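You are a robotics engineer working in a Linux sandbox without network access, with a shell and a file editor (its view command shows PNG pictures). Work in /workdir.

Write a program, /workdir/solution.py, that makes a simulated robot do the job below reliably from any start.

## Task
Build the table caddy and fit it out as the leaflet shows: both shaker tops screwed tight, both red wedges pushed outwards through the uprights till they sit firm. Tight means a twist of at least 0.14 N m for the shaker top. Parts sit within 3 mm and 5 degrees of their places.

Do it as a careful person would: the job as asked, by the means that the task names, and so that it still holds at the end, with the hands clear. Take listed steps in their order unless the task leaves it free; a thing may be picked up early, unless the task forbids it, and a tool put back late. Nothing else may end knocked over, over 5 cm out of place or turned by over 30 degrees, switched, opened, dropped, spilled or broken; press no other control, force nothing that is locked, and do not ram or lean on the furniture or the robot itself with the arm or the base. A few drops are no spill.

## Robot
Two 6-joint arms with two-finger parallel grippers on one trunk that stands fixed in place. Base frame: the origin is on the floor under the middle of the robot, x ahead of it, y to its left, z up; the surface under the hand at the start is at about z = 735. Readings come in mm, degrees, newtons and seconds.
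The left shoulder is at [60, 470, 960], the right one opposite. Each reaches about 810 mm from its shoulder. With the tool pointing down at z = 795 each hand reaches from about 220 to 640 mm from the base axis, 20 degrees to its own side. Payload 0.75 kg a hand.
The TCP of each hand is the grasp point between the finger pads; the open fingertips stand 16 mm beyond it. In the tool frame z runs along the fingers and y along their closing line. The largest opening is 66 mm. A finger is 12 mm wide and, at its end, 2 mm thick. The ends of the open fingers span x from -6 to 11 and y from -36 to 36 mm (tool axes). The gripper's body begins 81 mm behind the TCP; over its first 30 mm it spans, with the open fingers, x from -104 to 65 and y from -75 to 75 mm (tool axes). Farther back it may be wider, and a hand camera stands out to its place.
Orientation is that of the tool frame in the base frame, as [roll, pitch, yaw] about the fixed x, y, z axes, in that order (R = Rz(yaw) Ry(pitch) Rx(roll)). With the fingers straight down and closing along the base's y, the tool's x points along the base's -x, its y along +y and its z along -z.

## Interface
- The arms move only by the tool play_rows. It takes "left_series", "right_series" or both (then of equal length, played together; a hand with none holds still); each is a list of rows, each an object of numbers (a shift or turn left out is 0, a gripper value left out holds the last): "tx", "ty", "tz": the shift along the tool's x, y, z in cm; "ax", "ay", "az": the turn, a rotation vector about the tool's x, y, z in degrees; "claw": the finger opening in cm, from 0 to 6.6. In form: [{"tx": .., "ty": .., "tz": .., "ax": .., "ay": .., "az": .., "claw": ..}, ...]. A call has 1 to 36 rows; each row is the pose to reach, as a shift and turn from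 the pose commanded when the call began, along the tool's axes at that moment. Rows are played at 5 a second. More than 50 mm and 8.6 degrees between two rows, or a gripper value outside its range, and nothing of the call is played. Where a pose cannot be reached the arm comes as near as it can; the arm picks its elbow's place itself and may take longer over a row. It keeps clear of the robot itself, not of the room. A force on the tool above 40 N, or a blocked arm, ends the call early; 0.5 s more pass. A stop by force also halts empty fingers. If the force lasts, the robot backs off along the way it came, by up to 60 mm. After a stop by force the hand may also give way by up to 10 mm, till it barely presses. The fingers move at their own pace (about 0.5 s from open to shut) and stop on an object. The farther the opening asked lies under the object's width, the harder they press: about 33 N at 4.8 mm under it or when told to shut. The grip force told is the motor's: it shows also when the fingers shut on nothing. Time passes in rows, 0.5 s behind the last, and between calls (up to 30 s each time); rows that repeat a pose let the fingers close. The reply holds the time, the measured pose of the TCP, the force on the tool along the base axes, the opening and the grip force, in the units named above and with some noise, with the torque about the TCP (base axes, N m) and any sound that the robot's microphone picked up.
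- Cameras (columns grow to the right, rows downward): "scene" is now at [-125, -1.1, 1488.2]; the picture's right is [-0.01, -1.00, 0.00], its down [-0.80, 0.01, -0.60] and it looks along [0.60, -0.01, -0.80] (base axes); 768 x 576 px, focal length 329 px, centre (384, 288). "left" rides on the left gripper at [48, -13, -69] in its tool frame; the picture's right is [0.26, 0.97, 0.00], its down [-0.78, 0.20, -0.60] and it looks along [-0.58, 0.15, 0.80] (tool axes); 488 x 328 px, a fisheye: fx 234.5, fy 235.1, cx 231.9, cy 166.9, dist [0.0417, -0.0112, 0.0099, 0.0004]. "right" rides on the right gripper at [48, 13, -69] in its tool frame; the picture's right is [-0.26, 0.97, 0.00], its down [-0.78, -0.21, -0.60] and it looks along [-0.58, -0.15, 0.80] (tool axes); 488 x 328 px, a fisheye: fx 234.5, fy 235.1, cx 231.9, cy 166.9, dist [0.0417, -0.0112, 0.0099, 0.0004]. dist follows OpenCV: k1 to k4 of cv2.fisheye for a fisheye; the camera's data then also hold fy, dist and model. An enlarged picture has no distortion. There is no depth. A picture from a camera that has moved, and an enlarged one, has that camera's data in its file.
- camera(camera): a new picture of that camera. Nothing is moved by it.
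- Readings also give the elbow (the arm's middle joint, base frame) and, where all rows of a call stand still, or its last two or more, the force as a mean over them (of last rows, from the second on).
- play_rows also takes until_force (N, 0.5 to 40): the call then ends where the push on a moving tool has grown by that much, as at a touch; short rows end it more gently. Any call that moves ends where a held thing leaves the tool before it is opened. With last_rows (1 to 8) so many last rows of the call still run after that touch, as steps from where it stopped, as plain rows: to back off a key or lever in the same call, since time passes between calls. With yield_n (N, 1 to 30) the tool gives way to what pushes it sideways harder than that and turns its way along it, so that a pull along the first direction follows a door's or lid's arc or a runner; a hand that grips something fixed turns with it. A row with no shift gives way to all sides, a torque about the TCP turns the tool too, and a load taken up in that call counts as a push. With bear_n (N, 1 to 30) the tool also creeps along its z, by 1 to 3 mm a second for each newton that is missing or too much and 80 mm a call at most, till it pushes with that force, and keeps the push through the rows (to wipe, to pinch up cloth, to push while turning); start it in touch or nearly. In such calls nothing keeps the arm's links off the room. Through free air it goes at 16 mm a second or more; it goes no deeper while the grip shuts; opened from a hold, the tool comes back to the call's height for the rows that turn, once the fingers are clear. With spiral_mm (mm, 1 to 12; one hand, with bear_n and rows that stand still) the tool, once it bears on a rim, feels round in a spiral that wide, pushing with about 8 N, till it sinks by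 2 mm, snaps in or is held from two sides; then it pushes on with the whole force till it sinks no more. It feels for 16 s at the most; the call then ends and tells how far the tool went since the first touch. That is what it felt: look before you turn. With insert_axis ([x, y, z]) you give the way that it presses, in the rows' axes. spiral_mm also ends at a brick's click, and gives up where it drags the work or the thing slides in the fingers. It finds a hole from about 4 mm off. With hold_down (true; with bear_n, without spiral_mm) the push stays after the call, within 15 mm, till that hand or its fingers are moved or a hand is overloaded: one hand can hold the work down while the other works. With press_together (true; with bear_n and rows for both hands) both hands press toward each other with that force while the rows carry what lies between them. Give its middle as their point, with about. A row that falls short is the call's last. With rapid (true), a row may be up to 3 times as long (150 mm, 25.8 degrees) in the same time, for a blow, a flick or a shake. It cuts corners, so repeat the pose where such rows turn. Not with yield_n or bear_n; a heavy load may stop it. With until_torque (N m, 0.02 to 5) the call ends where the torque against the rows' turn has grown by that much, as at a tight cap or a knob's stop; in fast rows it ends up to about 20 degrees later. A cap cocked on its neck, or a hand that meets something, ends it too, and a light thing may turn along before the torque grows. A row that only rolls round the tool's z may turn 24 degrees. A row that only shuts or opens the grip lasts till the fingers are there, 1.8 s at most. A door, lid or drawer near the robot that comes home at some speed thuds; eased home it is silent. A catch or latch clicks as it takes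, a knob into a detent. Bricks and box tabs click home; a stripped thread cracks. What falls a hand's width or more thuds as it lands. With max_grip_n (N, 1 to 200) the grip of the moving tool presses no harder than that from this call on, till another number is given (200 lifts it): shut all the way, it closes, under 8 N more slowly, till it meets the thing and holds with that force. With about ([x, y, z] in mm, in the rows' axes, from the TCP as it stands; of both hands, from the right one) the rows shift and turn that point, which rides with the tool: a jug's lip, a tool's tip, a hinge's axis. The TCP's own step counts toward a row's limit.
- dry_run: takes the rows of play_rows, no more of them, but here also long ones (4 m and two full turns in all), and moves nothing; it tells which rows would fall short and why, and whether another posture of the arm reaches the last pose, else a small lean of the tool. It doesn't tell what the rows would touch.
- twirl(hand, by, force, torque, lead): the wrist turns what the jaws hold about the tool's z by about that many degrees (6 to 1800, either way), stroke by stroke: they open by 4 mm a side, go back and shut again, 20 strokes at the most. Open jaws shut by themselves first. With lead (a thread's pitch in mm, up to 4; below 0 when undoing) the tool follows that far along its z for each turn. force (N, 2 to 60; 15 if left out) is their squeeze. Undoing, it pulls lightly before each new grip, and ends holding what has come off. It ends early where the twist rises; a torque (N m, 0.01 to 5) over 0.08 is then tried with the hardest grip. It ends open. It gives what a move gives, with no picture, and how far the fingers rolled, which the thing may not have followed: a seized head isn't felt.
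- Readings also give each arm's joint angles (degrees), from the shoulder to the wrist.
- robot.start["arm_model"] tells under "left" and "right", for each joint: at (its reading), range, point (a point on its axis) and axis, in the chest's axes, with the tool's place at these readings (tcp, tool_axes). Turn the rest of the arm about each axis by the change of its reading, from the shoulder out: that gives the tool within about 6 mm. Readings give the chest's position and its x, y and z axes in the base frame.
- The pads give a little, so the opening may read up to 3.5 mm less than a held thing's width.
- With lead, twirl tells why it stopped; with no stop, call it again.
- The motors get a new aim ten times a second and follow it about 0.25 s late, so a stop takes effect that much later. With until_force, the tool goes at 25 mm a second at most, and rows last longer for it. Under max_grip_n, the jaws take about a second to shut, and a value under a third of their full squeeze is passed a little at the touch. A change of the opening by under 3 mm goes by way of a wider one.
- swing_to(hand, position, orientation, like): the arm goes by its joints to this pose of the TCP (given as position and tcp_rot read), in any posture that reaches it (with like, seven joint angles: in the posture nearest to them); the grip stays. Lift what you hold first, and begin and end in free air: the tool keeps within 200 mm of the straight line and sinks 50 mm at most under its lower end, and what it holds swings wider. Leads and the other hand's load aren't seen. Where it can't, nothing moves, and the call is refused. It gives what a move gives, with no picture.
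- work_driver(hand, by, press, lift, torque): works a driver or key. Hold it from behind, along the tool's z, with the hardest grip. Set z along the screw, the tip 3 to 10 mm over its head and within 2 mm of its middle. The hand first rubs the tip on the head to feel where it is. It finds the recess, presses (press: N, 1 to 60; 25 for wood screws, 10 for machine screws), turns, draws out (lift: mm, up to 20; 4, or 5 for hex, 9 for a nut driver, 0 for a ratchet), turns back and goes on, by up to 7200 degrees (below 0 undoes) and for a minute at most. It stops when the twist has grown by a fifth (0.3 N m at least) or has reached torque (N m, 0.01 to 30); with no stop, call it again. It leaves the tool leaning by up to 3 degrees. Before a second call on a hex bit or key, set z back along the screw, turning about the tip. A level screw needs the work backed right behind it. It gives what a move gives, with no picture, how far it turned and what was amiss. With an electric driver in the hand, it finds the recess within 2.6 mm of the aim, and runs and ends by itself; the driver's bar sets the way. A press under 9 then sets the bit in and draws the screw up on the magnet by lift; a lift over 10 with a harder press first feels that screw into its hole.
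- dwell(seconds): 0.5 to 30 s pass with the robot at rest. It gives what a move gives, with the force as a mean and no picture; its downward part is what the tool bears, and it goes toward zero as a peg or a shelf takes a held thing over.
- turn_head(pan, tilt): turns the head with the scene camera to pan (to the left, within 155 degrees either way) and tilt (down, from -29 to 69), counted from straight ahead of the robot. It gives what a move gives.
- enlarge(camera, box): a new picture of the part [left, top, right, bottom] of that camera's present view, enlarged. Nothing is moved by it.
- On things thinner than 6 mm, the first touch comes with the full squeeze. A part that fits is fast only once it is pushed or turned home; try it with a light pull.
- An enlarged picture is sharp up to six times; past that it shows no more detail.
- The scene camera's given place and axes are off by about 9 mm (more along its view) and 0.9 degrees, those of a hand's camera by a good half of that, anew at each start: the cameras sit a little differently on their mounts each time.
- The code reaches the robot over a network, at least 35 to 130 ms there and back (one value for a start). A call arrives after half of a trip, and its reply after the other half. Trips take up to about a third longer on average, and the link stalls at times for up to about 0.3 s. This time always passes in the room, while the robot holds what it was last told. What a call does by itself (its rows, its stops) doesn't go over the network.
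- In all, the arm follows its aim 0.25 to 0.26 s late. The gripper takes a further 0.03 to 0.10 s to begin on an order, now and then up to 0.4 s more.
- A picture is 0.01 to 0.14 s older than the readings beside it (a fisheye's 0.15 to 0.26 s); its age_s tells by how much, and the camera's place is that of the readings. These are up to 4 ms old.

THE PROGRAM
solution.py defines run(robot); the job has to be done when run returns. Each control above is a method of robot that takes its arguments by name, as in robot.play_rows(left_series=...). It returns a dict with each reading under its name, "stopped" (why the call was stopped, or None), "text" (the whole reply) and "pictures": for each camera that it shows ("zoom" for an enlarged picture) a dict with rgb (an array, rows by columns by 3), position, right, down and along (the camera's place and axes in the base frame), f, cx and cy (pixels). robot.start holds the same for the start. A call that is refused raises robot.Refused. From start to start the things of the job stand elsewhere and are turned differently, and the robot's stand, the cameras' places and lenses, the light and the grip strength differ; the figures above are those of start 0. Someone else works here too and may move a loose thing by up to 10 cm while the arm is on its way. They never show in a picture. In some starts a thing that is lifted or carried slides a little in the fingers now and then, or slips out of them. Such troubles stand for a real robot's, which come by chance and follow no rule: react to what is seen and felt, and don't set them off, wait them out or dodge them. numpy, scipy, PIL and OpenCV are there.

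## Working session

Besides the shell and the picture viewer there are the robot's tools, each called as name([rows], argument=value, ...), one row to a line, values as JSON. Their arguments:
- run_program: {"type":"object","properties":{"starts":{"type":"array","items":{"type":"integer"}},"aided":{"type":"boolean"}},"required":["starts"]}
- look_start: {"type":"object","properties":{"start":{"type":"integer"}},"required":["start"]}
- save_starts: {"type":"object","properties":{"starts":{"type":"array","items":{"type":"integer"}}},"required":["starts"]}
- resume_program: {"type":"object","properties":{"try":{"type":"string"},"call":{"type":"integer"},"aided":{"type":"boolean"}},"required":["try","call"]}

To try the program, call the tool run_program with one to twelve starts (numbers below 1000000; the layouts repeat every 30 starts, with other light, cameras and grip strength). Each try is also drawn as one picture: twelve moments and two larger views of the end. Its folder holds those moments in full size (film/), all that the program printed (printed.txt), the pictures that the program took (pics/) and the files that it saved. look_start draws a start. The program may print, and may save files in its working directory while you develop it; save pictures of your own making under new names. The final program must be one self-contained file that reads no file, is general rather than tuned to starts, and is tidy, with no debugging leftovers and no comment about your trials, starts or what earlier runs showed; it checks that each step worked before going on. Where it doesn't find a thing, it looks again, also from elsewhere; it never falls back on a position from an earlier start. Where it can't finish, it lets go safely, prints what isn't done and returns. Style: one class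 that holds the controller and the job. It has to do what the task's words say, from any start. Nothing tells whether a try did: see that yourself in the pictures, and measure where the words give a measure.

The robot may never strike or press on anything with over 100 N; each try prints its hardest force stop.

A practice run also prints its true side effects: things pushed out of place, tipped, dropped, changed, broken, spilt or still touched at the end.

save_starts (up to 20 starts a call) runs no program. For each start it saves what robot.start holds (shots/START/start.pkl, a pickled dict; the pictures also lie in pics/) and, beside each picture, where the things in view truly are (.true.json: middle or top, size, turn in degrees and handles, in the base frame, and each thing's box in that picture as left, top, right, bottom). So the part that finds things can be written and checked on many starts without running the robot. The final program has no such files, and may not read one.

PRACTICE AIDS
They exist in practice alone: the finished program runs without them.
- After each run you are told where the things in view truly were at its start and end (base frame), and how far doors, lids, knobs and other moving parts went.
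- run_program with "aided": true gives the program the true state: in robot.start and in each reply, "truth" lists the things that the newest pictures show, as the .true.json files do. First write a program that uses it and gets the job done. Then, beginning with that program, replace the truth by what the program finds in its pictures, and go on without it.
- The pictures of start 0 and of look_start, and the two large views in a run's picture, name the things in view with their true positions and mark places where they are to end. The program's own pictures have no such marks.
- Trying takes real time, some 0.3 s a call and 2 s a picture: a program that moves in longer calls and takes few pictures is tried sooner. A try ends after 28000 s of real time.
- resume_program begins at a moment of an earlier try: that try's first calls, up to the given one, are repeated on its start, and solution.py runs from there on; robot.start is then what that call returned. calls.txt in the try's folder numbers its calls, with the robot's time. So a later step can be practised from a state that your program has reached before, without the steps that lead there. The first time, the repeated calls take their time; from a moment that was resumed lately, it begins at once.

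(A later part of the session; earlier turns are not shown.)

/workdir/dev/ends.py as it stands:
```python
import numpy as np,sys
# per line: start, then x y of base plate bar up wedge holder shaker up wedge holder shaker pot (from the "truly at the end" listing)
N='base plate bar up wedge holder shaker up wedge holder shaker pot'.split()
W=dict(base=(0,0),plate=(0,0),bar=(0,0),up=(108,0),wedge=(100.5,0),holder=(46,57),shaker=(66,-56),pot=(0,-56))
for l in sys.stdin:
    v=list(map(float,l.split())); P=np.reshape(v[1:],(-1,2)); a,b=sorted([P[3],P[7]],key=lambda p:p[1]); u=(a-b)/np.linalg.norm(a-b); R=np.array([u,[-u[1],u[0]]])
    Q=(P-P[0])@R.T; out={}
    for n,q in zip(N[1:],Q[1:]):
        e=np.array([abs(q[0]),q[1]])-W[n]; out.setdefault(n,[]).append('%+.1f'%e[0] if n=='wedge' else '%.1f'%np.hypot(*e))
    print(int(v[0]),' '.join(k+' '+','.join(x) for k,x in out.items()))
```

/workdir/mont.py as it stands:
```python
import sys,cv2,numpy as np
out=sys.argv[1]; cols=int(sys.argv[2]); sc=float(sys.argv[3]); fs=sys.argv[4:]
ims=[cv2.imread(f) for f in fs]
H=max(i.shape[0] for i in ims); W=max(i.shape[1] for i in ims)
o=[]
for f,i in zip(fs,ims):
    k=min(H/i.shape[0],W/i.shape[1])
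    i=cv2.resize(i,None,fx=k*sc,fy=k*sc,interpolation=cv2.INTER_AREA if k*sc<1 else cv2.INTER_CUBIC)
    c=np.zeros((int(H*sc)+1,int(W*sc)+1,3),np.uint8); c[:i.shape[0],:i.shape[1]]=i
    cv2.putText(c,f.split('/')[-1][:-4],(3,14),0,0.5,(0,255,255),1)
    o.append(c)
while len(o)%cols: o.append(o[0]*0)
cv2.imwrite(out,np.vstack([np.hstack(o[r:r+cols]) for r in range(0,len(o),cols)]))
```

run_program(starts=[175,176,177,178,179,180,181,182,183,184,185,186], aided=false)

```text
start 175: the program ran to its end; ended at 1621 s after 951 calls; force stops 0; side effects: none; picture: runs/043_start175/film.png
truly, at the start (base frame, mm): caddy base middle [526.0, 11.0, 743.0], turned -99.0 degrees; pierced plate middle [515.0, 300.0, 755.0], turned -90.0 degrees; handle bar middle [336.0, 7.0, 742.0], turned -90.0 degrees; dark upright middle [570.0, -210.0, 852.0], turned -90.0 degrees; red wedge middle [476.0, -253.0, 743.0], turned -166.0 degrees; lacquered holder middle [322.0, 220.0, 794.0], turned 72.0 degrees; spice shaker middle [528.0, -475.0, 772.0], turned 38.0 degrees; dark upright middle [570.0, -290.0, 852.0], turned -90.0 degrees; red wedge middle [495.0, -395.0, 743.0], turned -128.0 degrees; lacquered holder middle [344.0, 339.0, 794.0], turned -66.0 degrees; spice shaker middle [670.0, -184.0, 772.0], turned 5.0 degrees; toothpick pot middle [384.0, -509.0, 766.0], turned -20.0 degrees; shaker top middle [265.0, -112.0, 743.0], turned -141.0 degrees; shaker top middle [401.0, -295.0, 743.0], turned -20.0 degrees
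truly, at the end (base frame, mm): caddy base middle [401.0, -22.0, 743.0], turned -86.0 degrees; pierced plate middle [402.0, -21.0, 785.0], turned -86.0 degrees; handle bar middle [402.0, -22.0, 928.0], turned 94.0 degrees; dark upright middle [409.0, -129.0, 850.0], turned -86.0 degrees; red wedge middle [408.0, -124.0, 943.0], turned -86.0 degrees; lacquered holder middle [462.0, -62.0, 810.0], turned 94.0 degrees; spice shaker middle [340.0, 41.0, 788.0], turned 101.0 degrees; dark upright middle [393.0, 86.0, 850.0], turned -86.0 degrees; red wedge middle [394.0, 80.0, 944.0], turned 93.0 degrees; lacquered holder middle [454.0, 30.0, 810.0], turned 4.0 degrees; spice shaker middle [351.0, -91.0, 788.0], turned 4.0 degrees; toothpick pot middle [345.0, -25.0, 782.0], turned 107.0 degrees; shaker top middle [351.0, -91.0, 823.0], turned 90.0 degrees; shaker top middle [340.0, 41.0, 823.0], turned -95.0 degrees
The caddy is built and fitted out.

start 176: the program ran to its end; ended at 1527 s after 912 calls; force stops 0; side effects: none; picture: runs/043_start176/film.png
truly, at the start (base frame, mm): caddy base middle [520.0, -26.0, 743.0], turned -179.0 degrees; pierced plate middle [515.0, 300.0, 755.0], turned -90.0 degrees; handle bar middle [337.0, 22.0, 742.0], turned 88.0 degrees; dark upright middle [570.0, -210.0, 852.0], turned -90.0 degrees; red wedge middle [304.0, -366.0, 743.0], turned -85.0 degrees; lacquered holder middle [305.0, 232.0, 794.0], turned 178.0 degrees; spice shaker middle [357.0, -276.0, 772.0], turned -136.0 degrees; dark upright middle [570.0, -290.0, 852.0], turned -90.0 degrees; red wedge middle [319.0, -466.0, 743.0], turned 62.0 degrees; lacquered holder middle [351.0, 431.0, 794.0], turned 45.0 degrees; spice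 shaker middle [486.0, -258.0, 772.0], turned -93.0 degrees; toothpick pot middle [540.0, -478.0, 766.0], turned -16.0 degrees; shaker top middle [416.0, -188.0, 743.0], turned -101.0 degrees; shaker top middle [473.0, -408.0, 743.0], turned -133.0 degrees
truly, at the end (base frame, mm): caddy base middle [398.0, -20.0, 743.0], turned -88.0 degrees; pierced plate middle [399.0, -19.0, 785.0], turned -88.0 degrees; handle bar middle [399.0, -20.0, 928.0], turned -88.0 degrees; dark upright middle [402.0, -127.0, 850.0], turned -88.0 degrees; red wedge middle [395.0, 81.0, 944.0], turned 92.0 degrees; lacquered holder middle [458.0, -64.0, 810.0], turned 2.0 degrees; spice shaker middle [340.0, 45.0, 788.0], turned -81.0 degrees; dark upright middle [394.0, 88.0, 850.0], turned -88.0 degrees; red wedge middle [402.0, -121.0, 944.0], turned -88.0 degrees; lacquered holder middle [454.0, 28.0, 810.0], turned -88.0 degrees; spice shaker middle [347.0, -87.0, 788.0], turned -161.0 degrees; toothpick pot middle [342.0, -21.0, 782.0], turned 141.0 degrees; shaker top middle [340.0, 45.0, 823.0], turned -151.0 degrees; shaker top middle [347.0, -87.0, 823.0], turned -14.0 degrees
The caddy is built and fitted out.

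start 177: the program ran to its end; ended at 1652 s after 983 calls; force stops 0; side effects: none; picture: runs/043_start177/film.png
truly, at the start (base frame, mm): caddy base middle [523.0, 25.0, 743.0], turned -66.0 degrees; pierced plate middle [515.0, 350.0, 755.0], turned -90.0 degrees; handle bar middle [335.0, 50.0, 742.0], turned -90.0 degrees; dark upright middle [570.0, -160.0, 852.0], turned -90.0 degrees; red wedge middle [683.0, -385.0, 743.0], turned -24.0 degrees; lacquered holder middle [342.0, 258.0, 794.0], turned -144.0 degrees; spice shaker middle [536.0, -431.0, 772.0], turned 113.0 degrees; dark upright middle [570.0, -240.0, 852.0], turned -90.0 degrees; red wedge middle [509.0, -190.0, 743.0], turned 127.0 degrees; lacquered holder middle [337.0, 436.0, 794.0], turned 179.0 degrees; spice shaker middle [346.0, -384.0, 772.0], turned 60.0 degrees; toothpick pot middle [551.0, -344.0, 766.0], turned 100.0 degrees; shaker top middle [287.0, -194.0, 743.0], turned -114.0 degrees; shaker top middle [272.0, -88.0, 743.0], turned 90.0 degrees
truly, at the end (base frame, mm): caddy base middle [406.0, -15.0, 743.0], turned -85.0 degrees; pierced plate middle [407.0, -15.0, 785.0], turned -85.0 degrees; handle bar middle [407.0, -15.0, 928.0], turned 96.0 degrees; dark upright middle [417.0, -122.0, 850.0], turned -84.0 degrees; red wedge middle [416.0, -117.0, 943.0], turned -84.0 degrees; lacquered holder middle [468.0, -55.0, 810.0], turned 95.0 degrees; spice shaker middle [344.0, 46.0, 788.0], turned 160.0 degrees; dark upright middle [396.0, 92.0, 850.0], turned -84.0 degrees; red wedge middle [396.0, 86.0, 944.0], turned 95.0 degrees; lacquered holder middle [459.0, 37.0, 810.0], turned -85.0 degrees; spice shaker middle [357.0, -86.0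, 788.0], turned 7.0 degrees; toothpick pot middle [351.0, -20.0, 782.0], turned 80.0 degrees; shaker top middle [357.0, -86.0, 823.0], turned 161.0 degrees; shaker top middle [344.0, 46.0, 823.0], turned 69.0 degrees
right holder: the right holder does not sit right
The caddy is built and fitted out.

start 178: the program ran to its end; ended at 1490 s after 944 calls; force stops 0; side effects: none; picture: runs/043_start178/film.png
truly, at the start (base frame, mm): caddy base middle [522.0, -35.0, 743.0], turned 166.0 degrees; pierced plate middle [515.0, 300.0, 755.0], turned -90.0 degrees; handle bar middle [313.0, 14.0, 742.0], turned 97.0 degrees; dark upright middle [570.0, -210.0, 852.0], turned -90.0 degrees; red wedge middle [384.0, -234.0, 743.0], turned -161.0 degrees; lacquered holder middle [325.0, 230.0, 794.0], turned -158.0 degrees; spice shaker middle [676.0, -435.0, 772.0], turned 95.0 degrees; dark upright middle [570.0, -290.0, 852.0], turned -90.0 degrees; red wedge middle [402.0, -278.0, 743.0], turned 163.0 degrees; lacquered holder middle [343.0, 366.0, 794.0], turned 36.0 degrees; spice shaker middle [408.0, -415.0, 772.0], turned 120.0 degrees; toothpick pot middle [284.0, -187.0, 766.0], turned 87.0 degrees; shaker top middle [314.0, -421.0, 743.0], turned 49.0 degrees; shaker top middle [335.0, -336.0, 743.0], turned 150.0 degrees
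truly, at the end (base frame, mm): caddy base middle [407.0, -17.0, 743.0], turned -85.0 degrees; pierced plate middle [407.0, -17.0, 785.0], turned -85.0 degrees; handle bar middle [408.0, -17.0, 928.0], turned -85.0 degrees; dark upright middle [416.0, -125.0, 850.0], turned -85.0 degrees; red wedge middle [415.0, -118.0, 944.0], turned -86.0 degrees; lacquered holder middle [468.0, -58.0, 810.0], turned 94.0 degrees; spice shaker middle [357.0, -87.0, 788.0], turned 141.0 degrees; dark upright middle [399.0, 90.0, 850.0], turned -85.0 degrees; red wedge middle [400.0, 84.0, 944.0], turned 94.0 degrees; lacquered holder middle [461.0, 34.0, 810.0], turned -86.0 degrees; spice shaker middle [346.0, 45.0, 788.0], turned 41.0 degrees; toothpick pot middle [352.0, -21.0, 782.0], turned 21.0 degrees; shaker top middle [357.0, -87.0, 823.0], turned -30.0 degrees; shaker top middle [346.0, 45.0, 823.0], turned -173.0 degrees
pierced plate: the holder is not where it was
The caddy is built and fitted out.

start 179: the program ran to its end; ended at 1578 s after 982 calls; force stops 0; side effects: none; picture: runs/043_start179/film.png
truly, at the start (base frame, mm): caddy base middle [529.0, -55.0, 743.0], turned 179.0 degrees; pierced plate middle [515.0, 300.0, 755.0], turned -90.0 degrees; handle bar middle [512.0, 113.0, 742.0], turned -173.0 degrees; dark upright middle [570.0, -210.0, 852.0], turned -90.0 degrees; red wedge middle [498.0, -401.0, 743.0], turned -87.0 degrees; lacquered holder middle [349.0, 223.0, 794.0], turned 93.0 degrees; spice shaker middle [330.0, -254.0, 772.0], turned -176.0 degrees; dark upright middle [570.0, -290.0, 852.0], turned -90.0 degrees; red wedge middle [319.0, -392.0, 743.0], turned -139.0 degrees; lacquered holder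 middle [334.0, 323.0, 794.0], turned 151.0 degrees; spice shaker middle [446.0, -292.0, 772.0], turned 114.0 degrees; toothpick pot middle [562.0, -414.0, 766.0], turned 124.0 degrees; shaker top middle [444.0, -221.0, 743.0], turned -91.0 degrees; shaker top middle [645.0, -217.0, 743.0], turned -68.0 degrees
truly, at the end (base frame, mm): caddy base middle [399.0, -16.0, 743.0], turned -86.0 degrees; pierced plate middle [399.0, -15.0, 785.0], turned -86.0 degrees; handle bar middle [398.0, -16.0, 928.0], turned 94.0 degrees; dark upright middle [406.0, -123.0, 850.0], turned 94.0 degrees; red wedge middle [405.0, -118.0, 943.0], turned -86.0 degrees; lacquered holder middle [458.0, -57.0, 810.0], turned -176.0 degrees; spice shaker middle [348.0, -84.0, 788.0], turned 21.0 degrees; dark upright middle [391.0, 92.0, 850.0], turned -86.0 degrees; red wedge middle [392.0, 86.0, 943.0], turned 94.0 degrees; lacquered holder middle [452.0, 35.0, 810.0], turned -176.0 degrees; spice shaker middle [338.0, 47.0, 788.0], turned 27.0 degrees; toothpick pot middle [342.0, -19.0, 782.0], turned -126.0 degrees; shaker top middle [338.0, 47.0, 823.0], turned -12.0 degrees; shaker top middle [348.0, -84.0, 823.0], turned 18.0 degrees
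drawing the base near: the base is not where it was
The caddy is built and fitted out.

start 180: the program ran to its end; ended at 1473 s after 916 calls; force stops 0; side effects: none; picture: runs/043_start180/film.png
truly, at the start (base frame, mm): caddy base middle [587.0, -61.0, 743.0], turned -90.0 degrees; pierced plate middle [565.0, 250.0, 755.0], turned -90.0 degrees; handle bar middle [423.0, -51.0, 742.0], turned -91.0 degrees; dark upright middle [620.0, -260.0, 852.0], turned -90.0 degrees; red wedge middle [525.0, -382.0, 743.0], turned 33.0 degrees; lacquered holder middle [407.0, 280.0, 794.0], turned 86.0 degrees; spice shaker middle [628.0, -562.0, 772.0], turned -108.0 degrees; dark upright middle [620.0, -340.0, 852.0], turned -90.0 degrees; red wedge middle [406.0, -504.0, 743.0], turned -125.0 degrees; lacquered holder middle [399.0, 405.0, 794.0], turned 159.0 degrees; spice shaker middle [445.0, -294.0, 772.0], turned 180.0 degrees; toothpick pot middle [428.0, -438.0, 766.0], turned 24.0 degrees; shaker top middle [526.0, -270.0, 743.0], turned 98.0 degrees; shaker top middle [369.0, -270.0, 743.0], turned -23.0 degrees
truly, at the end (base frame, mm): caddy base middle [411.0, -24.0, 743.0], turned -92.0 degrees; pierced plate middle [411.0, -24.0, 785.0], turned -92.0 degrees; handle bar middle [410.0, -25.0, 928.0], turned 88.0 degrees; dark upright middle [407.0, -132.0, 850.0], turned -92.0 degrees; red wedge middle [407.0, -126.0, 944.0], turned -92.0 degrees; lacquered holder middle [469.0, 20.0, 810.0], turned -2.0 degrees; spice shaker middle [358.0, 44.0, 788.0], turned 70.0 degrees; dark upright middle [414.0, 83.0, 850.0], turned -92.0 degrees; red wedge middle [415.0, 77.0, 944.0], turned 87.0 degrees; lacquered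 holder middle [466.0, -72.0, 810.0], turned 178.0 degrees; spice shaker middle [352.0, -87.0, 788.0], turned 6.0 degrees; toothpick pot middle [355.0, -21.0, 782.0], turned 134.0 degrees; shaker top middle [352.0, -87.0, 823.0], turned -134.0 degrees; shaker top middle [358.0, 44.0, 823.0], turned -94.0 degrees
left wedge: the right hand missed its grasp
The caddy is built and fitted out.

start 181: the program ran to its end; ended at 1659 s after 1005 calls; force stops 0; side effects: none; picture: runs/043_start181/film.png
truly, at the start (base frame, mm): caddy base middle [491.0, 106.0, 743.0], turned -99.0 degrees; pierced plate middle [515.0, 400.0, 755.0], turned -90.0 degrees; handle bar middle [335.0, 100.0, 742.0], turned -90.0 degrees; dark upright middle [570.0, -110.0, 852.0], turned -90.0 degrees; red wedge middle [290.0, -289.0, 743.0], turned 44.0 degrees; lacquered holder middle [310.0, 373.0, 794.0], turned -163.0 degrees; spice shaker middle [385.0, -177.0, 772.0], turned 52.0 degrees; dark upright middle [570.0, -190.0, 852.0], turned -90.0 degrees; red wedge middle [496.0, -94.0, 743.0], turned 96.0 degrees; lacquered holder middle [334.0, 535.0, 794.0], turned -79.0 degrees; spice shaker middle [513.0, -313.0, 772.0], turned 61.0 degrees; toothpick pot middle [492.0, -233.0, 766.0], turned -168.0 degrees; shaker top middle [266.0, 89.0, 743.0], turned -56.0 degrees; shaker top middle [499.0, -167.0, 743.0], turned -120.0 degrees
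truly, at the end (base frame, mm): caddy base middle [407.0, -19.0, 743.0], turned -86.0 degrees; pierced plate middle [408.0, -19.0, 785.0], turned -86.0 degrees; handle bar middle [407.0, -19.0, 928.0], turned 94.0 degrees; dark upright middle [415.0, -126.0, 850.0], turned -86.0 degrees; red wedge middle [415.0, -121.0, 943.0], turned -86.0 degrees; lacquered holder middle [468.0, -61.0, 810.0], turned 4.0 degrees; spice shaker middle [347.0, 43.0, 788.0], turned -150.0 degrees; dark upright middle [400.0, 89.0, 850.0], turned -86.0 degrees; red wedge middle [401.0, 82.0, 944.0], turned 93.0 degrees; lacquered holder middle [461.0, 31.0, 810.0], turned 4.0 degrees; spice shaker middle [358.0, -89.0, 788.0], turned -11.0 degrees; toothpick pot middle [352.0, -23.0, 782.0], turned 162.0 degrees; shaker top middle [347.0, 43.0, 823.0], turned 21.0 degrees; shaker top middle [358.0, -89.0, 823.0], turned 11.0 degrees
right upright: the right upright does not sit right
The caddy is built and fitted out.

start 182: the program ran to its end; ended at 1545 s after 950 calls; force stops 0; side effects: none; picture: runs/043_start182/film.png
truly, at the start (base frame, mm): caddy base middle [457.0, -4.0, 743.0], turned -11.0 degrees; pierced plate middle [465.0, 300.0, 755.0], turned -90.0 degrees; handle bar middle [229.0, -36.0, 742.0], turned 93.0 degrees; dark upright middle [520.0, -210.0, 852.0], turned -90.0 degrees; red wedge middle [348.0, -434.0, 743.0], turned -71.0 degrees; lacquered holder middle [290.0, 257.0, 794.0], turned -178.0 degrees; spice shaker middle [616.0, -321.0, 772.0], turned 138.0 degrees; dark upright middle [520.0, -290.0, 852.0], turned -90.0 degrees; red wedge middle [539.0, -379.0, 743.0], turned 153.0 degrees; lacquered holder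 middle [300.0, 454.0, 794.0], turned 170.0 degrees; spice shaker middle [346.0, -326.0, 772.0], turned -36.0 degrees; toothpick pot middle [329.0, -236.0, 766.0], turned 45.0 degrees; shaker top middle [259.0, -461.0, 743.0], turned 41.0 degrees; shaker top middle [498.0, -441.0, 743.0], turned 27.0 degrees; leaflet middle [768.0, 31.0, 868.0], turned -99.0 degrees
truly, at the end (base frame, mm): caddy base middle [394.0, -11.0, 743.0], turned -90.0 degrees; pierced plate middle [395.0, -11.0, 785.0], turned -90.0 degrees; handle bar middle [394.0, -11.0, 928.0], turned 90.0 degrees; dark upright middle [394.0, -119.0, 850.0], turned -90.0 degrees; red wedge middle [394.0, 91.0, 943.0], turned 90.0 degrees; lacquered holder middle [452.0, -55.0, 810.0], turned 0.0 degrees; spice shaker middle [339.0, 56.0, 788.0], turned -33.0 degrees; dark upright middle [393.0, 97.0, 850.0], turned -90.0 degrees; red wedge middle [395.0, -113.0, 944.0], turned -89.0 degrees; lacquered holder middle [451.0, 37.0, 810.0], turned -180.0 degrees; spice shaker middle [339.0, -76.0, 788.0], turned 15.0 degrees; toothpick pot middle [339.0, -10.0, 782.0], turned 13.0 degrees; shaker top middle [339.0, 56.0, 823.0], turned 149.0 degrees; shaker top middle [339.0, -76.0, 823.0], turned 23.0 degrees
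drawing the base near: the right arm stopped: stopped in row 14 (right hand): the held thing left the tool; the commanded pose is now the measured one
drawing the base near: the base is not where it was
The caddy is built and fitted out.

start 183: the program ran to its end; ended at 1629 s after 986 calls; force stops 0; side effects: none; picture: runs/043_start183/film.png
truly, at the start (base frame, mm): caddy base middle [526.0, -109.0, 743.0], turned 13.0 degrees; pierced plate middle [515.0, 200.0, 755.0], turned -90.0 degrees; handle bar middle [337.0, -96.0, 742.0], turned -89.0 degrees; dark upright middle [570.0, -310.0, 852.0], turned -90.0 degrees; red wedge middle [324.0, -331.0, 743.0], turned 42.0 degrees; lacquered holder middle [323.0, 126.0, 794.0], turned -86.0 degrees; spice shaker middle [647.0, -300.0, 772.0], turned -87.0 degrees; dark upright middle [570.0, -390.0, 852.0], turned -90.0 degrees; red wedge middle [470.0, -370.0, 743.0], turned 145.0 degrees; lacquered holder middle [325.0, 271.0, 794.0], turned -87.0 degrees; spice shaker middle [403.0, -482.0, 772.0], turned -21.0 degrees; toothpick pot middle [484.0, -282.0, 766.0], turned -150.0 degrees; shaker top middle [402.0, -310.0, 743.0], turned 177.0 degrees; shaker top middle [487.0, -558.0, 743.0], turned 119.0 degrees
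truly, at the end (base frame, mm): caddy base middle [404.0, -72.0, 743.0], turned 91.0 degrees; pierced plate middle [404.0, -72.0, 785.0], turned -89.0 degrees; handle bar middle [403.0, -72.0, 928.0], turned -89.0 degrees; dark upright middle [401.0, 36.0, 850.0], turned -89.0 degrees; red wedge middle [406.0, -174.0, 944.0], turned -89.0 degrees; lacquered holder middle [459.0, -24.0, 810.0], turned 1.0 degrees; spice shaker middle [350.0, -138.0, 788.0], turned 176.0 degrees; dark upright middle [406.0, -180.0, 850.0], turned -89.0 degrees; red wedge middle [402.0, 30.0, 943.0], turned 90.0 degrees; lacquered holder middle [461.0, -116.0, 810.0], turned 2.0 degrees; spice shaker middle [346.0, -7.0, 788.0], turned -23.0 degrees; toothpick pot middle [348.0, -73.0, 782.0], turned -69.0 degrees; shaker top middle [350.0, -139.0, 823.0], turned -46.0 degrees; shaker top middle [346.0, -7.0, 823.0], turned 178.0 degrees
right wedge: the wedge is not where it was
The caddy is built and fitted out.

start 184: the program ran to its end; ended at 1479 s after 911 calls; force stops 0; side effects: none; picture: runs/043_start184/film.png
truly, at the start (base frame, mm): caddy base middle [533.0, -81.0, 743.0], turned 84.0 degrees; pierced plate middle [515.0, 250.0, 755.0], turned -90.0 degrees; handle bar middle [349.0, -80.0, 742.0], turned -83.0 degrees; dark upright middle [570.0, -260.0, 852.0], turned -90.0 degrees; red wedge middle [510.0, -290.0, 743.0], turned -105.0 degrees; lacquered holder middle [324.0, 115.0, 794.0], turned 89.0 degrees; spice shaker middle [406.0, -325.0, 772.0], turned -173.0 degrees; dark upright middle [570.0, -340.0, 852.0], turned -90.0 degrees; red wedge middle [474.0, -467.0, 743.0], turned -64.0 degrees; lacquered holder middle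 [343.0, 282.0, 794.0], turned 60.0 degrees; spice shaker middle [486.0, -382.0, 772.0], turned -29.0 degrees; toothpick pot middle [339.0, -299.0, 766.0], turned 14.0 degrees; shaker top middle [327.0, -386.0, 743.0], turned -41.0 degrees; shaker top middle [630.0, -469.0, 743.0], turned -104.0 degrees
truly, at the end (base frame, mm): caddy base middle [403.0, -20.0, 743.0], turned 94.0 degrees; pierced plate middle [404.0, -20.0, 785.0], turned -86.0 degrees; handle bar middle [403.0, -20.0, 928.0], turned 94.0 degrees; dark upright middle [412.0, -128.0, 850.0], turned -86.0 degrees; red wedge middle [411.0, -122.0, 944.0], turned -85.0 degrees; lacquered holder middle [457.0, 30.0, 810.0], turned 94.0 degrees; spice shaker middle [343.0, 42.0, 788.0], turned 162.0 degrees; dark upright middle [395.0, 87.0, 850.0], turned -86.0 degrees; red wedge middle [396.0, 81.0, 944.0], turned 94.0 degrees; lacquered holder middle [464.0, -62.0, 810.0], turned -176.0 degrees; spice shaker middle [354.0, -89.0, 788.0], turned 39.0 degrees; toothpick pot middle [347.0, -24.0, 782.0], turned -111.0 degrees; shaker top middle [343.0, 42.0, 823.0], turned -88.0 degrees; shaker top middle [354.0, -89.0, 823.0], turned 2.0 degrees
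The caddy is built and fitted out.

start 185: the program ran to its end; ended at 1493 s after 932 calls; force stops 0; side effects: none; picture: runs/043_start185/film.png
truly, at the start (base frame, mm): caddy base middle [549.0, -63.0, 743.0], turned 179.0 degrees; pierced plate middle [565.0, 250.0, 755.0], turned -90.0 degrees; handle bar middle [355.0, -131.0, 742.0], turned -82.0 degrees; dark upright middle [620.0, -260.0, 852.0], turned -90.0 degrees; red wedge middle [517.0, -325.0, 743.0], turned -112.0 degrees; lacquered holder middle [367.0, 217.0, 794.0], turned -24.0 degrees; spice shaker middle [447.0, -236.0, 772.0], turned -4.0 degrees; dark upright middle [620.0, -340.0, 852.0], turned -90.0 degrees; red wedge middle [623.0, -539.0, 743.0], turned 12.0 degrees; lacquered holder middle [391.0, 397.0, 794.0], turned -73.0 degrees; spice shaker middle [716.0, -409.0, 772.0], turned -27.0 degrees; toothpick pot middle [703.0, -272.0, 766.0], turned 115.0 degrees; shaker top middle [389.0, -343.0, 743.0], turned 59.0 degrees; shaker top middle [422.0, -511.0, 743.0], turned 41.0 degrees
truly, at the end (base frame, mm): caddy base middle [411.0, -20.0, 743.0], turned -89.0 degrees; pierced plate middle [410.0, -21.0, 785.0], turned -89.0 degrees; handle bar middle [411.0, -21.0, 928.0], turned -89.0 degrees; dark upright middle [412.0, -128.0, 850.0], turned -89.0 degrees; red wedge middle [412.0, -122.0, 943.0], turned -88.0 degrees; lacquered holder middle [469.0, -66.0, 810.0], turned 1.0 degrees; spice shaker middle [353.0, 45.0, 788.0], turned -85.0 degrees; dark upright middle [408.0, 87.0, 850.0], turned -89.0 degrees; red wedge middle [409.0, 81.0, 944.0], turned 90.0 degrees; lacquered holder middle [467.0, 26.0, 810.0], turned -179.0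 degrees; spice shaker middle [355.0, -88.0, 788.0], turned 34.0 degrees; toothpick pot middle [354.0, -21.0, 782.0], turned 35.0 degrees; shaker top middle [353.0, 45.0, 823.0], turned 84.0 degrees; shaker top middle [355.0, -88.0, 823.0], turned 6.0 degrees
The caddy is built and fitted out.

start 186: the program ran to its end; ended at 1536 s after 941 calls; force stops 0; side effects: none; picture: runs/043_start186/film.png
truly, at the start (base frame, mm): caddy base middle [514.0, -40.0, 743.0], turned 170.0 degrees; pierced plate middle [515.0, 300.0, 755.0], turned -90.0 degrees; handle bar middle [300.0, -34.0, 742.0], turned -97.0 degrees; dark upright middle [570.0, -210.0, 852.0], turned -90.0 degrees; red wedge middle [502.0, -353.0, 743.0], turned 120.0 degrees; lacquered holder middle [320.0, 228.0, 794.0], turned 135.0 degrees; spice shaker middle [295.0, -273.0, 772.0], turned -69.0 degrees; dark upright middle [570.0, -290.0, 852.0], turned -90.0 degrees; red wedge middle [440.0, -340.0, 743.0], turned -4.0 degrees; lacquered holder middle [314.0, 349.0, 794.0], turned 25.0 degrees; spice shaker middle [684.0, -373.0, 772.0], turned 18.0 degrees; toothpick pot middle [438.0, -214.0, 766.0], turned -78.0 degrees; shaker top middle [471.0, -453.0, 743.0], turned -25.0 degrees; shaker top middle [376.0, -464.0, 743.0], turned 126.0 degrees
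truly, at the end (base frame, mm): caddy base middle [404.0, -20.0, 743.0], turned -87.0 degrees; pierced plate middle [405.0, -20.0, 785.0], turned -87.0 degrees; handle bar middle [404.0, -20.0, 928.0], turned -87.0 degrees; dark upright middle [411.0, -127.0, 850.0], turned -87.0 degrees; red wedge middle [399.0, 82.0, 944.0], turned 93.0 degrees; lacquered holder middle [464.0, -63.0, 810.0], turned -177.0 degrees; spice shaker middle [345.0, 43.0, 788.0], turned -117.0 degrees; dark upright middle [398.0, 88.0, 850.0], turned -87.0 degrees; red wedge middle [410.0, -121.0, 944.0], turned -87.0 degrees; lacquered holder middle [459.0, 29.0, 810.0], turned -87.0 degrees; spice shaker middle [354.0, -89.0, 788.0], turned 28.0 degrees; toothpick pot middle [349.0, -23.0, 782.0], turned -105.0 degrees; shaker top middle [354.0, -89.0, 823.0], turned 81.0 degrees; shaker top middle [345.0, 43.0, 823.0], turned 91.0 degrees
left wedge: the right hand missed its grasp
The caddy is built and fitted out.
```

```bash
cd /workdir && python3 dev/ends.py <<'E'
175 401 -22 402 -21 402 -22 409 -129 408 -124 462 -62 340 41 393 86 394 80 454 30 351 -91 345 -25
176 398 -20 399 -19 399 -20 402 -127 395 81 458 -64 340 45 394 88 402 -121 454 28 347 -87 342 -21
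177 406 -15 407 -15 407 -15 417 -122 416 -117 468 -55 344 46 396 92 396 86 459 37 357 -86 351 -20
178 407 -17 407 -17 408 -17 416 -125 415 -118 468 -58 357 -87 399 90 400 84 461 34 346 45 352 -21
179 399 -16 399 -15 398 -16 406 -123 405 -118 458 -57 348 -84 391 92 392 86 452 35 338 47 342 -19
180 411 -24 411 -24 410 -25 407 -132 407 -126 469 20 358 44 414 83 415 77 466 -72 352 -87 355 -21
181 407 -19 408 -19 407 -19 415 -126 415 -121 468 -61 347 43 400 89 401 82 461 31 358 -89 352 -23
182 394 -11 395 -11 394 -11 394 -119 394 91 452 -55 339 56 393 97 395 -113 451 37 339 -76 339 -10
183 404 -72 404 -72 403 -72 401 36 406 -174 459 -24 350 -138 406 -180 402 30 461 -116 346 -7 348 -73
184 403 -20 404 -20 403 -20 412 -128 411 -122 457 30 343 42 395 87 396 81 464 -62 354 -89 347 -24
185 411 -20 410 -21 411 -21 412 -128 412 -122 469 -66 353 45 408 87 409 81 467 26 355 -88 354 -21
186 404 -20 405 -20 404 -20 411 -127 399 82 464 -63 345 43 398 88 410 -121 459 29 354 -89 349 -23
E
for d in runs/043_*; do echo -n "${d#runs/} "; awk '{print $4}' $d/calls.txt | uniq -c | awk '$1>=20 && $2=="play_rows" {printf "%s ", $1}'; echo; done | paste - - -
files=""; for s in $(seq 175 186); do f=$(ls runs/043_start$s/pics/*.png | sort -t/ -k4 -n | tail -12 | head -1); cp $f /tmp/z_$s.png; files="$files /tmp/z_$s.png"; done; python3 mont.py pics/m.png 4 0.45 $files
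for s in 180 182 186; do echo $s; awk '{print $4}' runs/043_start$s/calls.txt | uniq -c | awk '{n+=$1; if (($2=="enlarge" && $1>=7) || $2=="swing_to") printf "%d:%s%s ", n, $1, substr($2,1,1)}'; echo; done
```

```text
175 plate 1.4 bar 1.0 up 0.7,0.3 wedge +1.7,+1.7 holder 1.8,1.9 shaker 1.4,1.4 pot 1.2
176 plate 1.4 bar 1.0 up 0.9,0.1 wedge +0.5,+0.6 holder 1.3,0.8 shaker 1.2,2.7 pot 1.1
177 plate 1.0 bar 1.0 up 0.7,0.7 wedge +2.0,+1.0 holder 0.8,1.0 shaker 0.8,0.3 pot 0.9
178 plate 0.0 bar 1.0 up 0.6,0.8 wedge +0.8,+0.7 holder 0.7,1.0 shaker 0.7,0.6 pot 0.9
179 plate 1.0 bar 1.0 up 0.9,0.5 wedge +1.7,+1.7 holder 1.4,1.3 shaker 1.8,1.2 pot 1.4
180 plate 0.0 bar 1.4 up 0.5,1.1 wedge +1.6,+0.6 holder 0.5,0.5 shaker 0.8,1.4 pot 1.2
181 plate 1.0 bar 0.0 up 0.9,0.6 wedge +1.8,+0.7 holder 0.9,0.4 shaker 0.5,2.3 pot 0.9
182 plate 1.0 bar 0.0 up 0.5,0.5 wedge +1.5,+1.5 holder 1.9,1.7 shaker 1.8,1.4 pot 1.6
183 plate 0.0 bar 1.0 up 0.5,0.5 wedge +1.5,+1.5 holder 1.2,1.2 shaker 1.4,0.6 pot 0.3
184 plate 1.0 bar 0.0 up 0.6,0.8 wedge +1.8,+0.7 holder 0.9,0.8 shaker 1.2,2.0 pot 0.4
185 plate 1.4 bar 1.0 up 1.0,1.4 wedge +1.5,+0.5 holder 1.1,1.1 shaker 0.8,1.6 pot 1.0
186 plate 1.0 bar 0.0 up 0.9,0.6 wedge +1.6,+0.7 holder 0.6,0.9 shaker 1.0,1.9 pot 1.0
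043_start175 70 46 74 36 	043_start176 62 29 68 44 	043_start177 63 40 67 36 
043_start178 68 37 68 36 	043_start179 77 33 65 40 	043_start180 70 26 54 33 
043_start181 68 33 68 43 	043_start182 59 33 66 34 	043_start183 71 28 54 40 
043_start184 67 31 65 37 	043_start185 62 31 73 38 	043_start186 71 28 68 35 
180
4:2s 27:21e 810:18e 916:12e 
182
4:2s 30:24e 91:1s 102:8e 950:12e 
186
4:2s 27:21e 832:18e 941:12e 
```

View /workdir/pics/m.png

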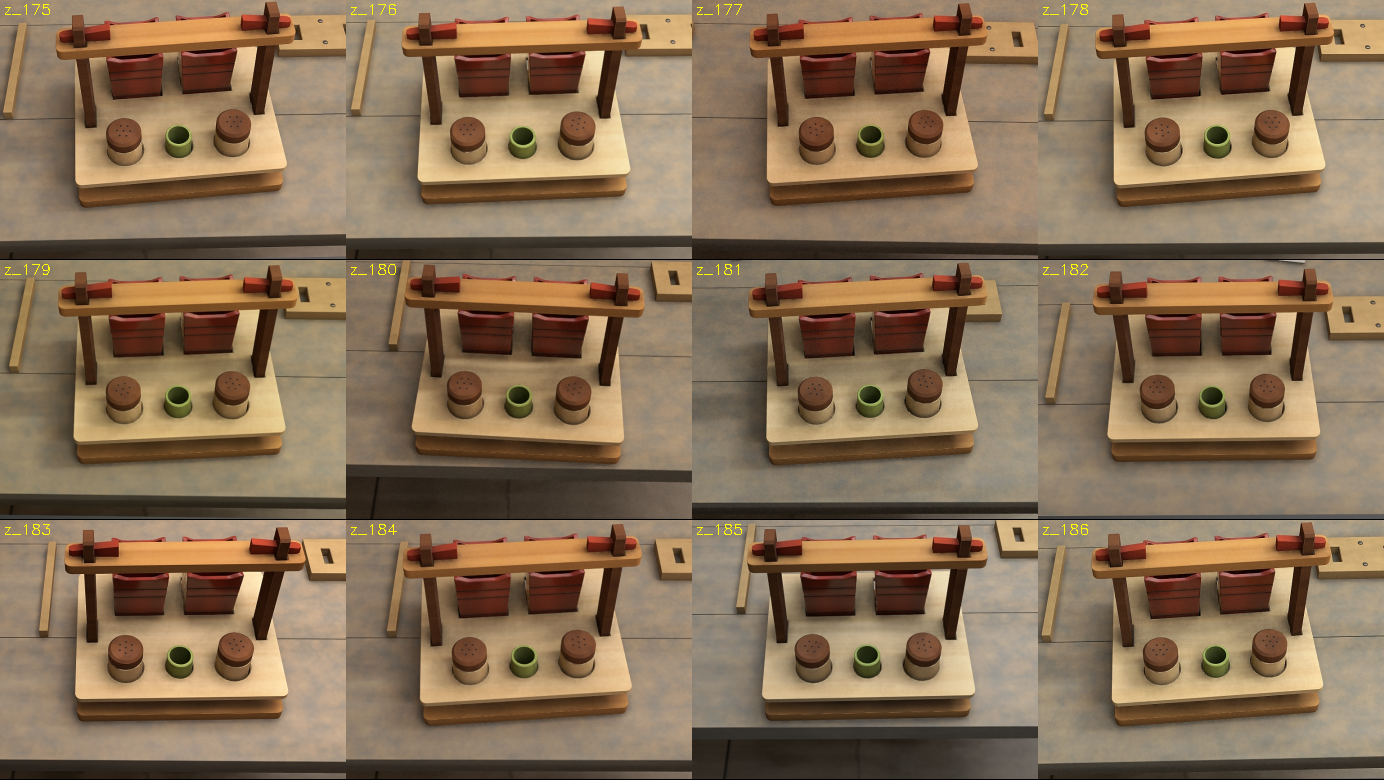

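```bash
cd /workdir && python3 - <<'E'
import glob,subprocess,shutil
from PIL import Image
F=[]
for s,rs in ((182,[(78,90),(99,102)]),(180,[(768,792),(806,814)]),(186,[(790,814),(828,836)])):
    run=f'043_start{s}'
    P=sorted(glob.glob(f'runs/{run}/pics/*_zoom.png'),key=lambda x:int(x.split('/')[-1].split('_')[0]))
    C=[int(l.split()[0]) for l in open(f'runs/{run}/calls.txt') if 'enlarge' in l]
    for a,b in rs:
        L=[(c,p) for c,p in zip(C,P) if a<=c<=b and Image.open(p).size[0]==768][-3:]
        L=[L[0]]*(3-len(L))+L
        for c,p in L: f=f'/tmp/{s}_{c}.png'; shutil.copy(p,f); F.append(f)
subprocess.run(['python3','mont.py','pics/m.png','6','0.33']+F)
E
```

```text
(no output)
```

View /workdir/pics/m.png

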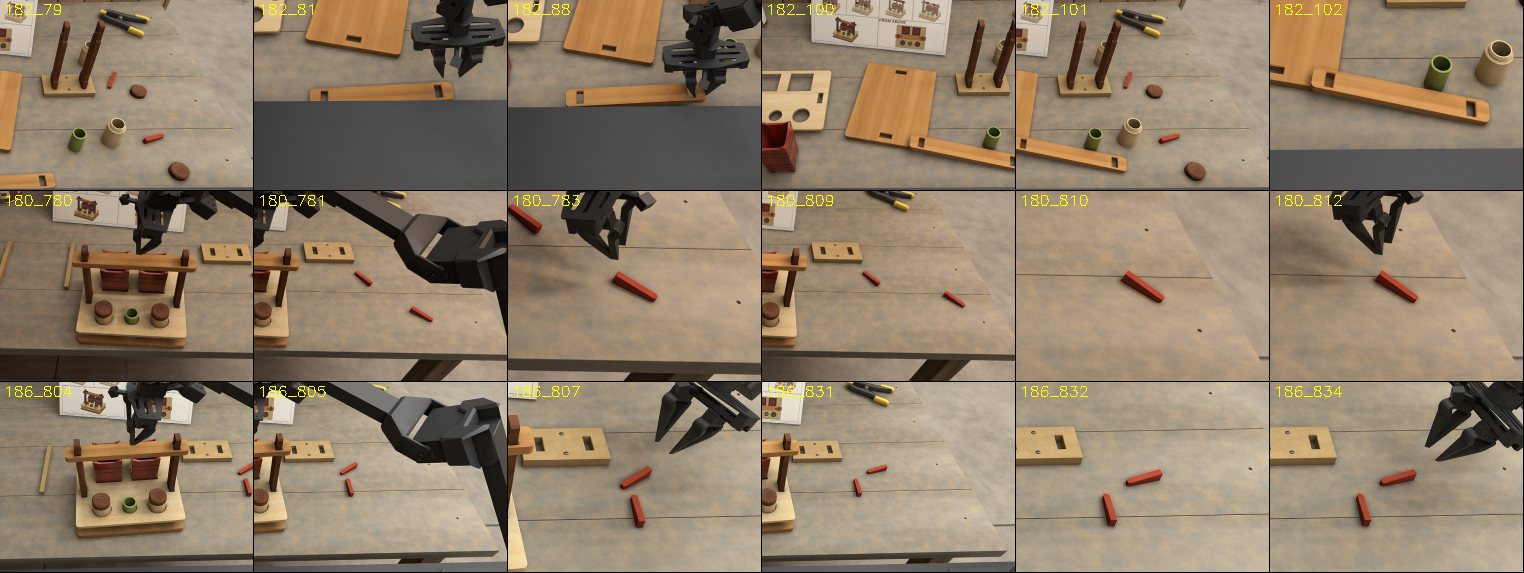

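```bash
cd /workdir && cmp solution.py dev/final_v8.py && cmp solution.py runs/043_start175/solution.py && echo "solution.py is the tested file"; grep -n "^import\|^from\|^class \|^def run" solution.py; grep -n -i "open(\|truth\|pickle\|imwrite\|debug\|print(" solution.py | cut -c1-150
```

```text
solution.py is the tested file
7:import heapq
8:import itertools
9:from collections import Counter
10:from contextlib import suppress
11:from functools import partial
12:from types import SimpleNamespace as Record
14:import cv2
15:import numpy as np
16:from scipy.spatial import ConvexHull
17:from scipy.spatial.distance import cdist
18:from scipy.spatial.transform import Rotation
1114:class Caddy:
2342:def run(robot):
2336:                print(f"{words}: {trouble}")
2339:        print(f"Not done: {', '.join(left)}." if left else "The caddy is built and fitted out.")
```

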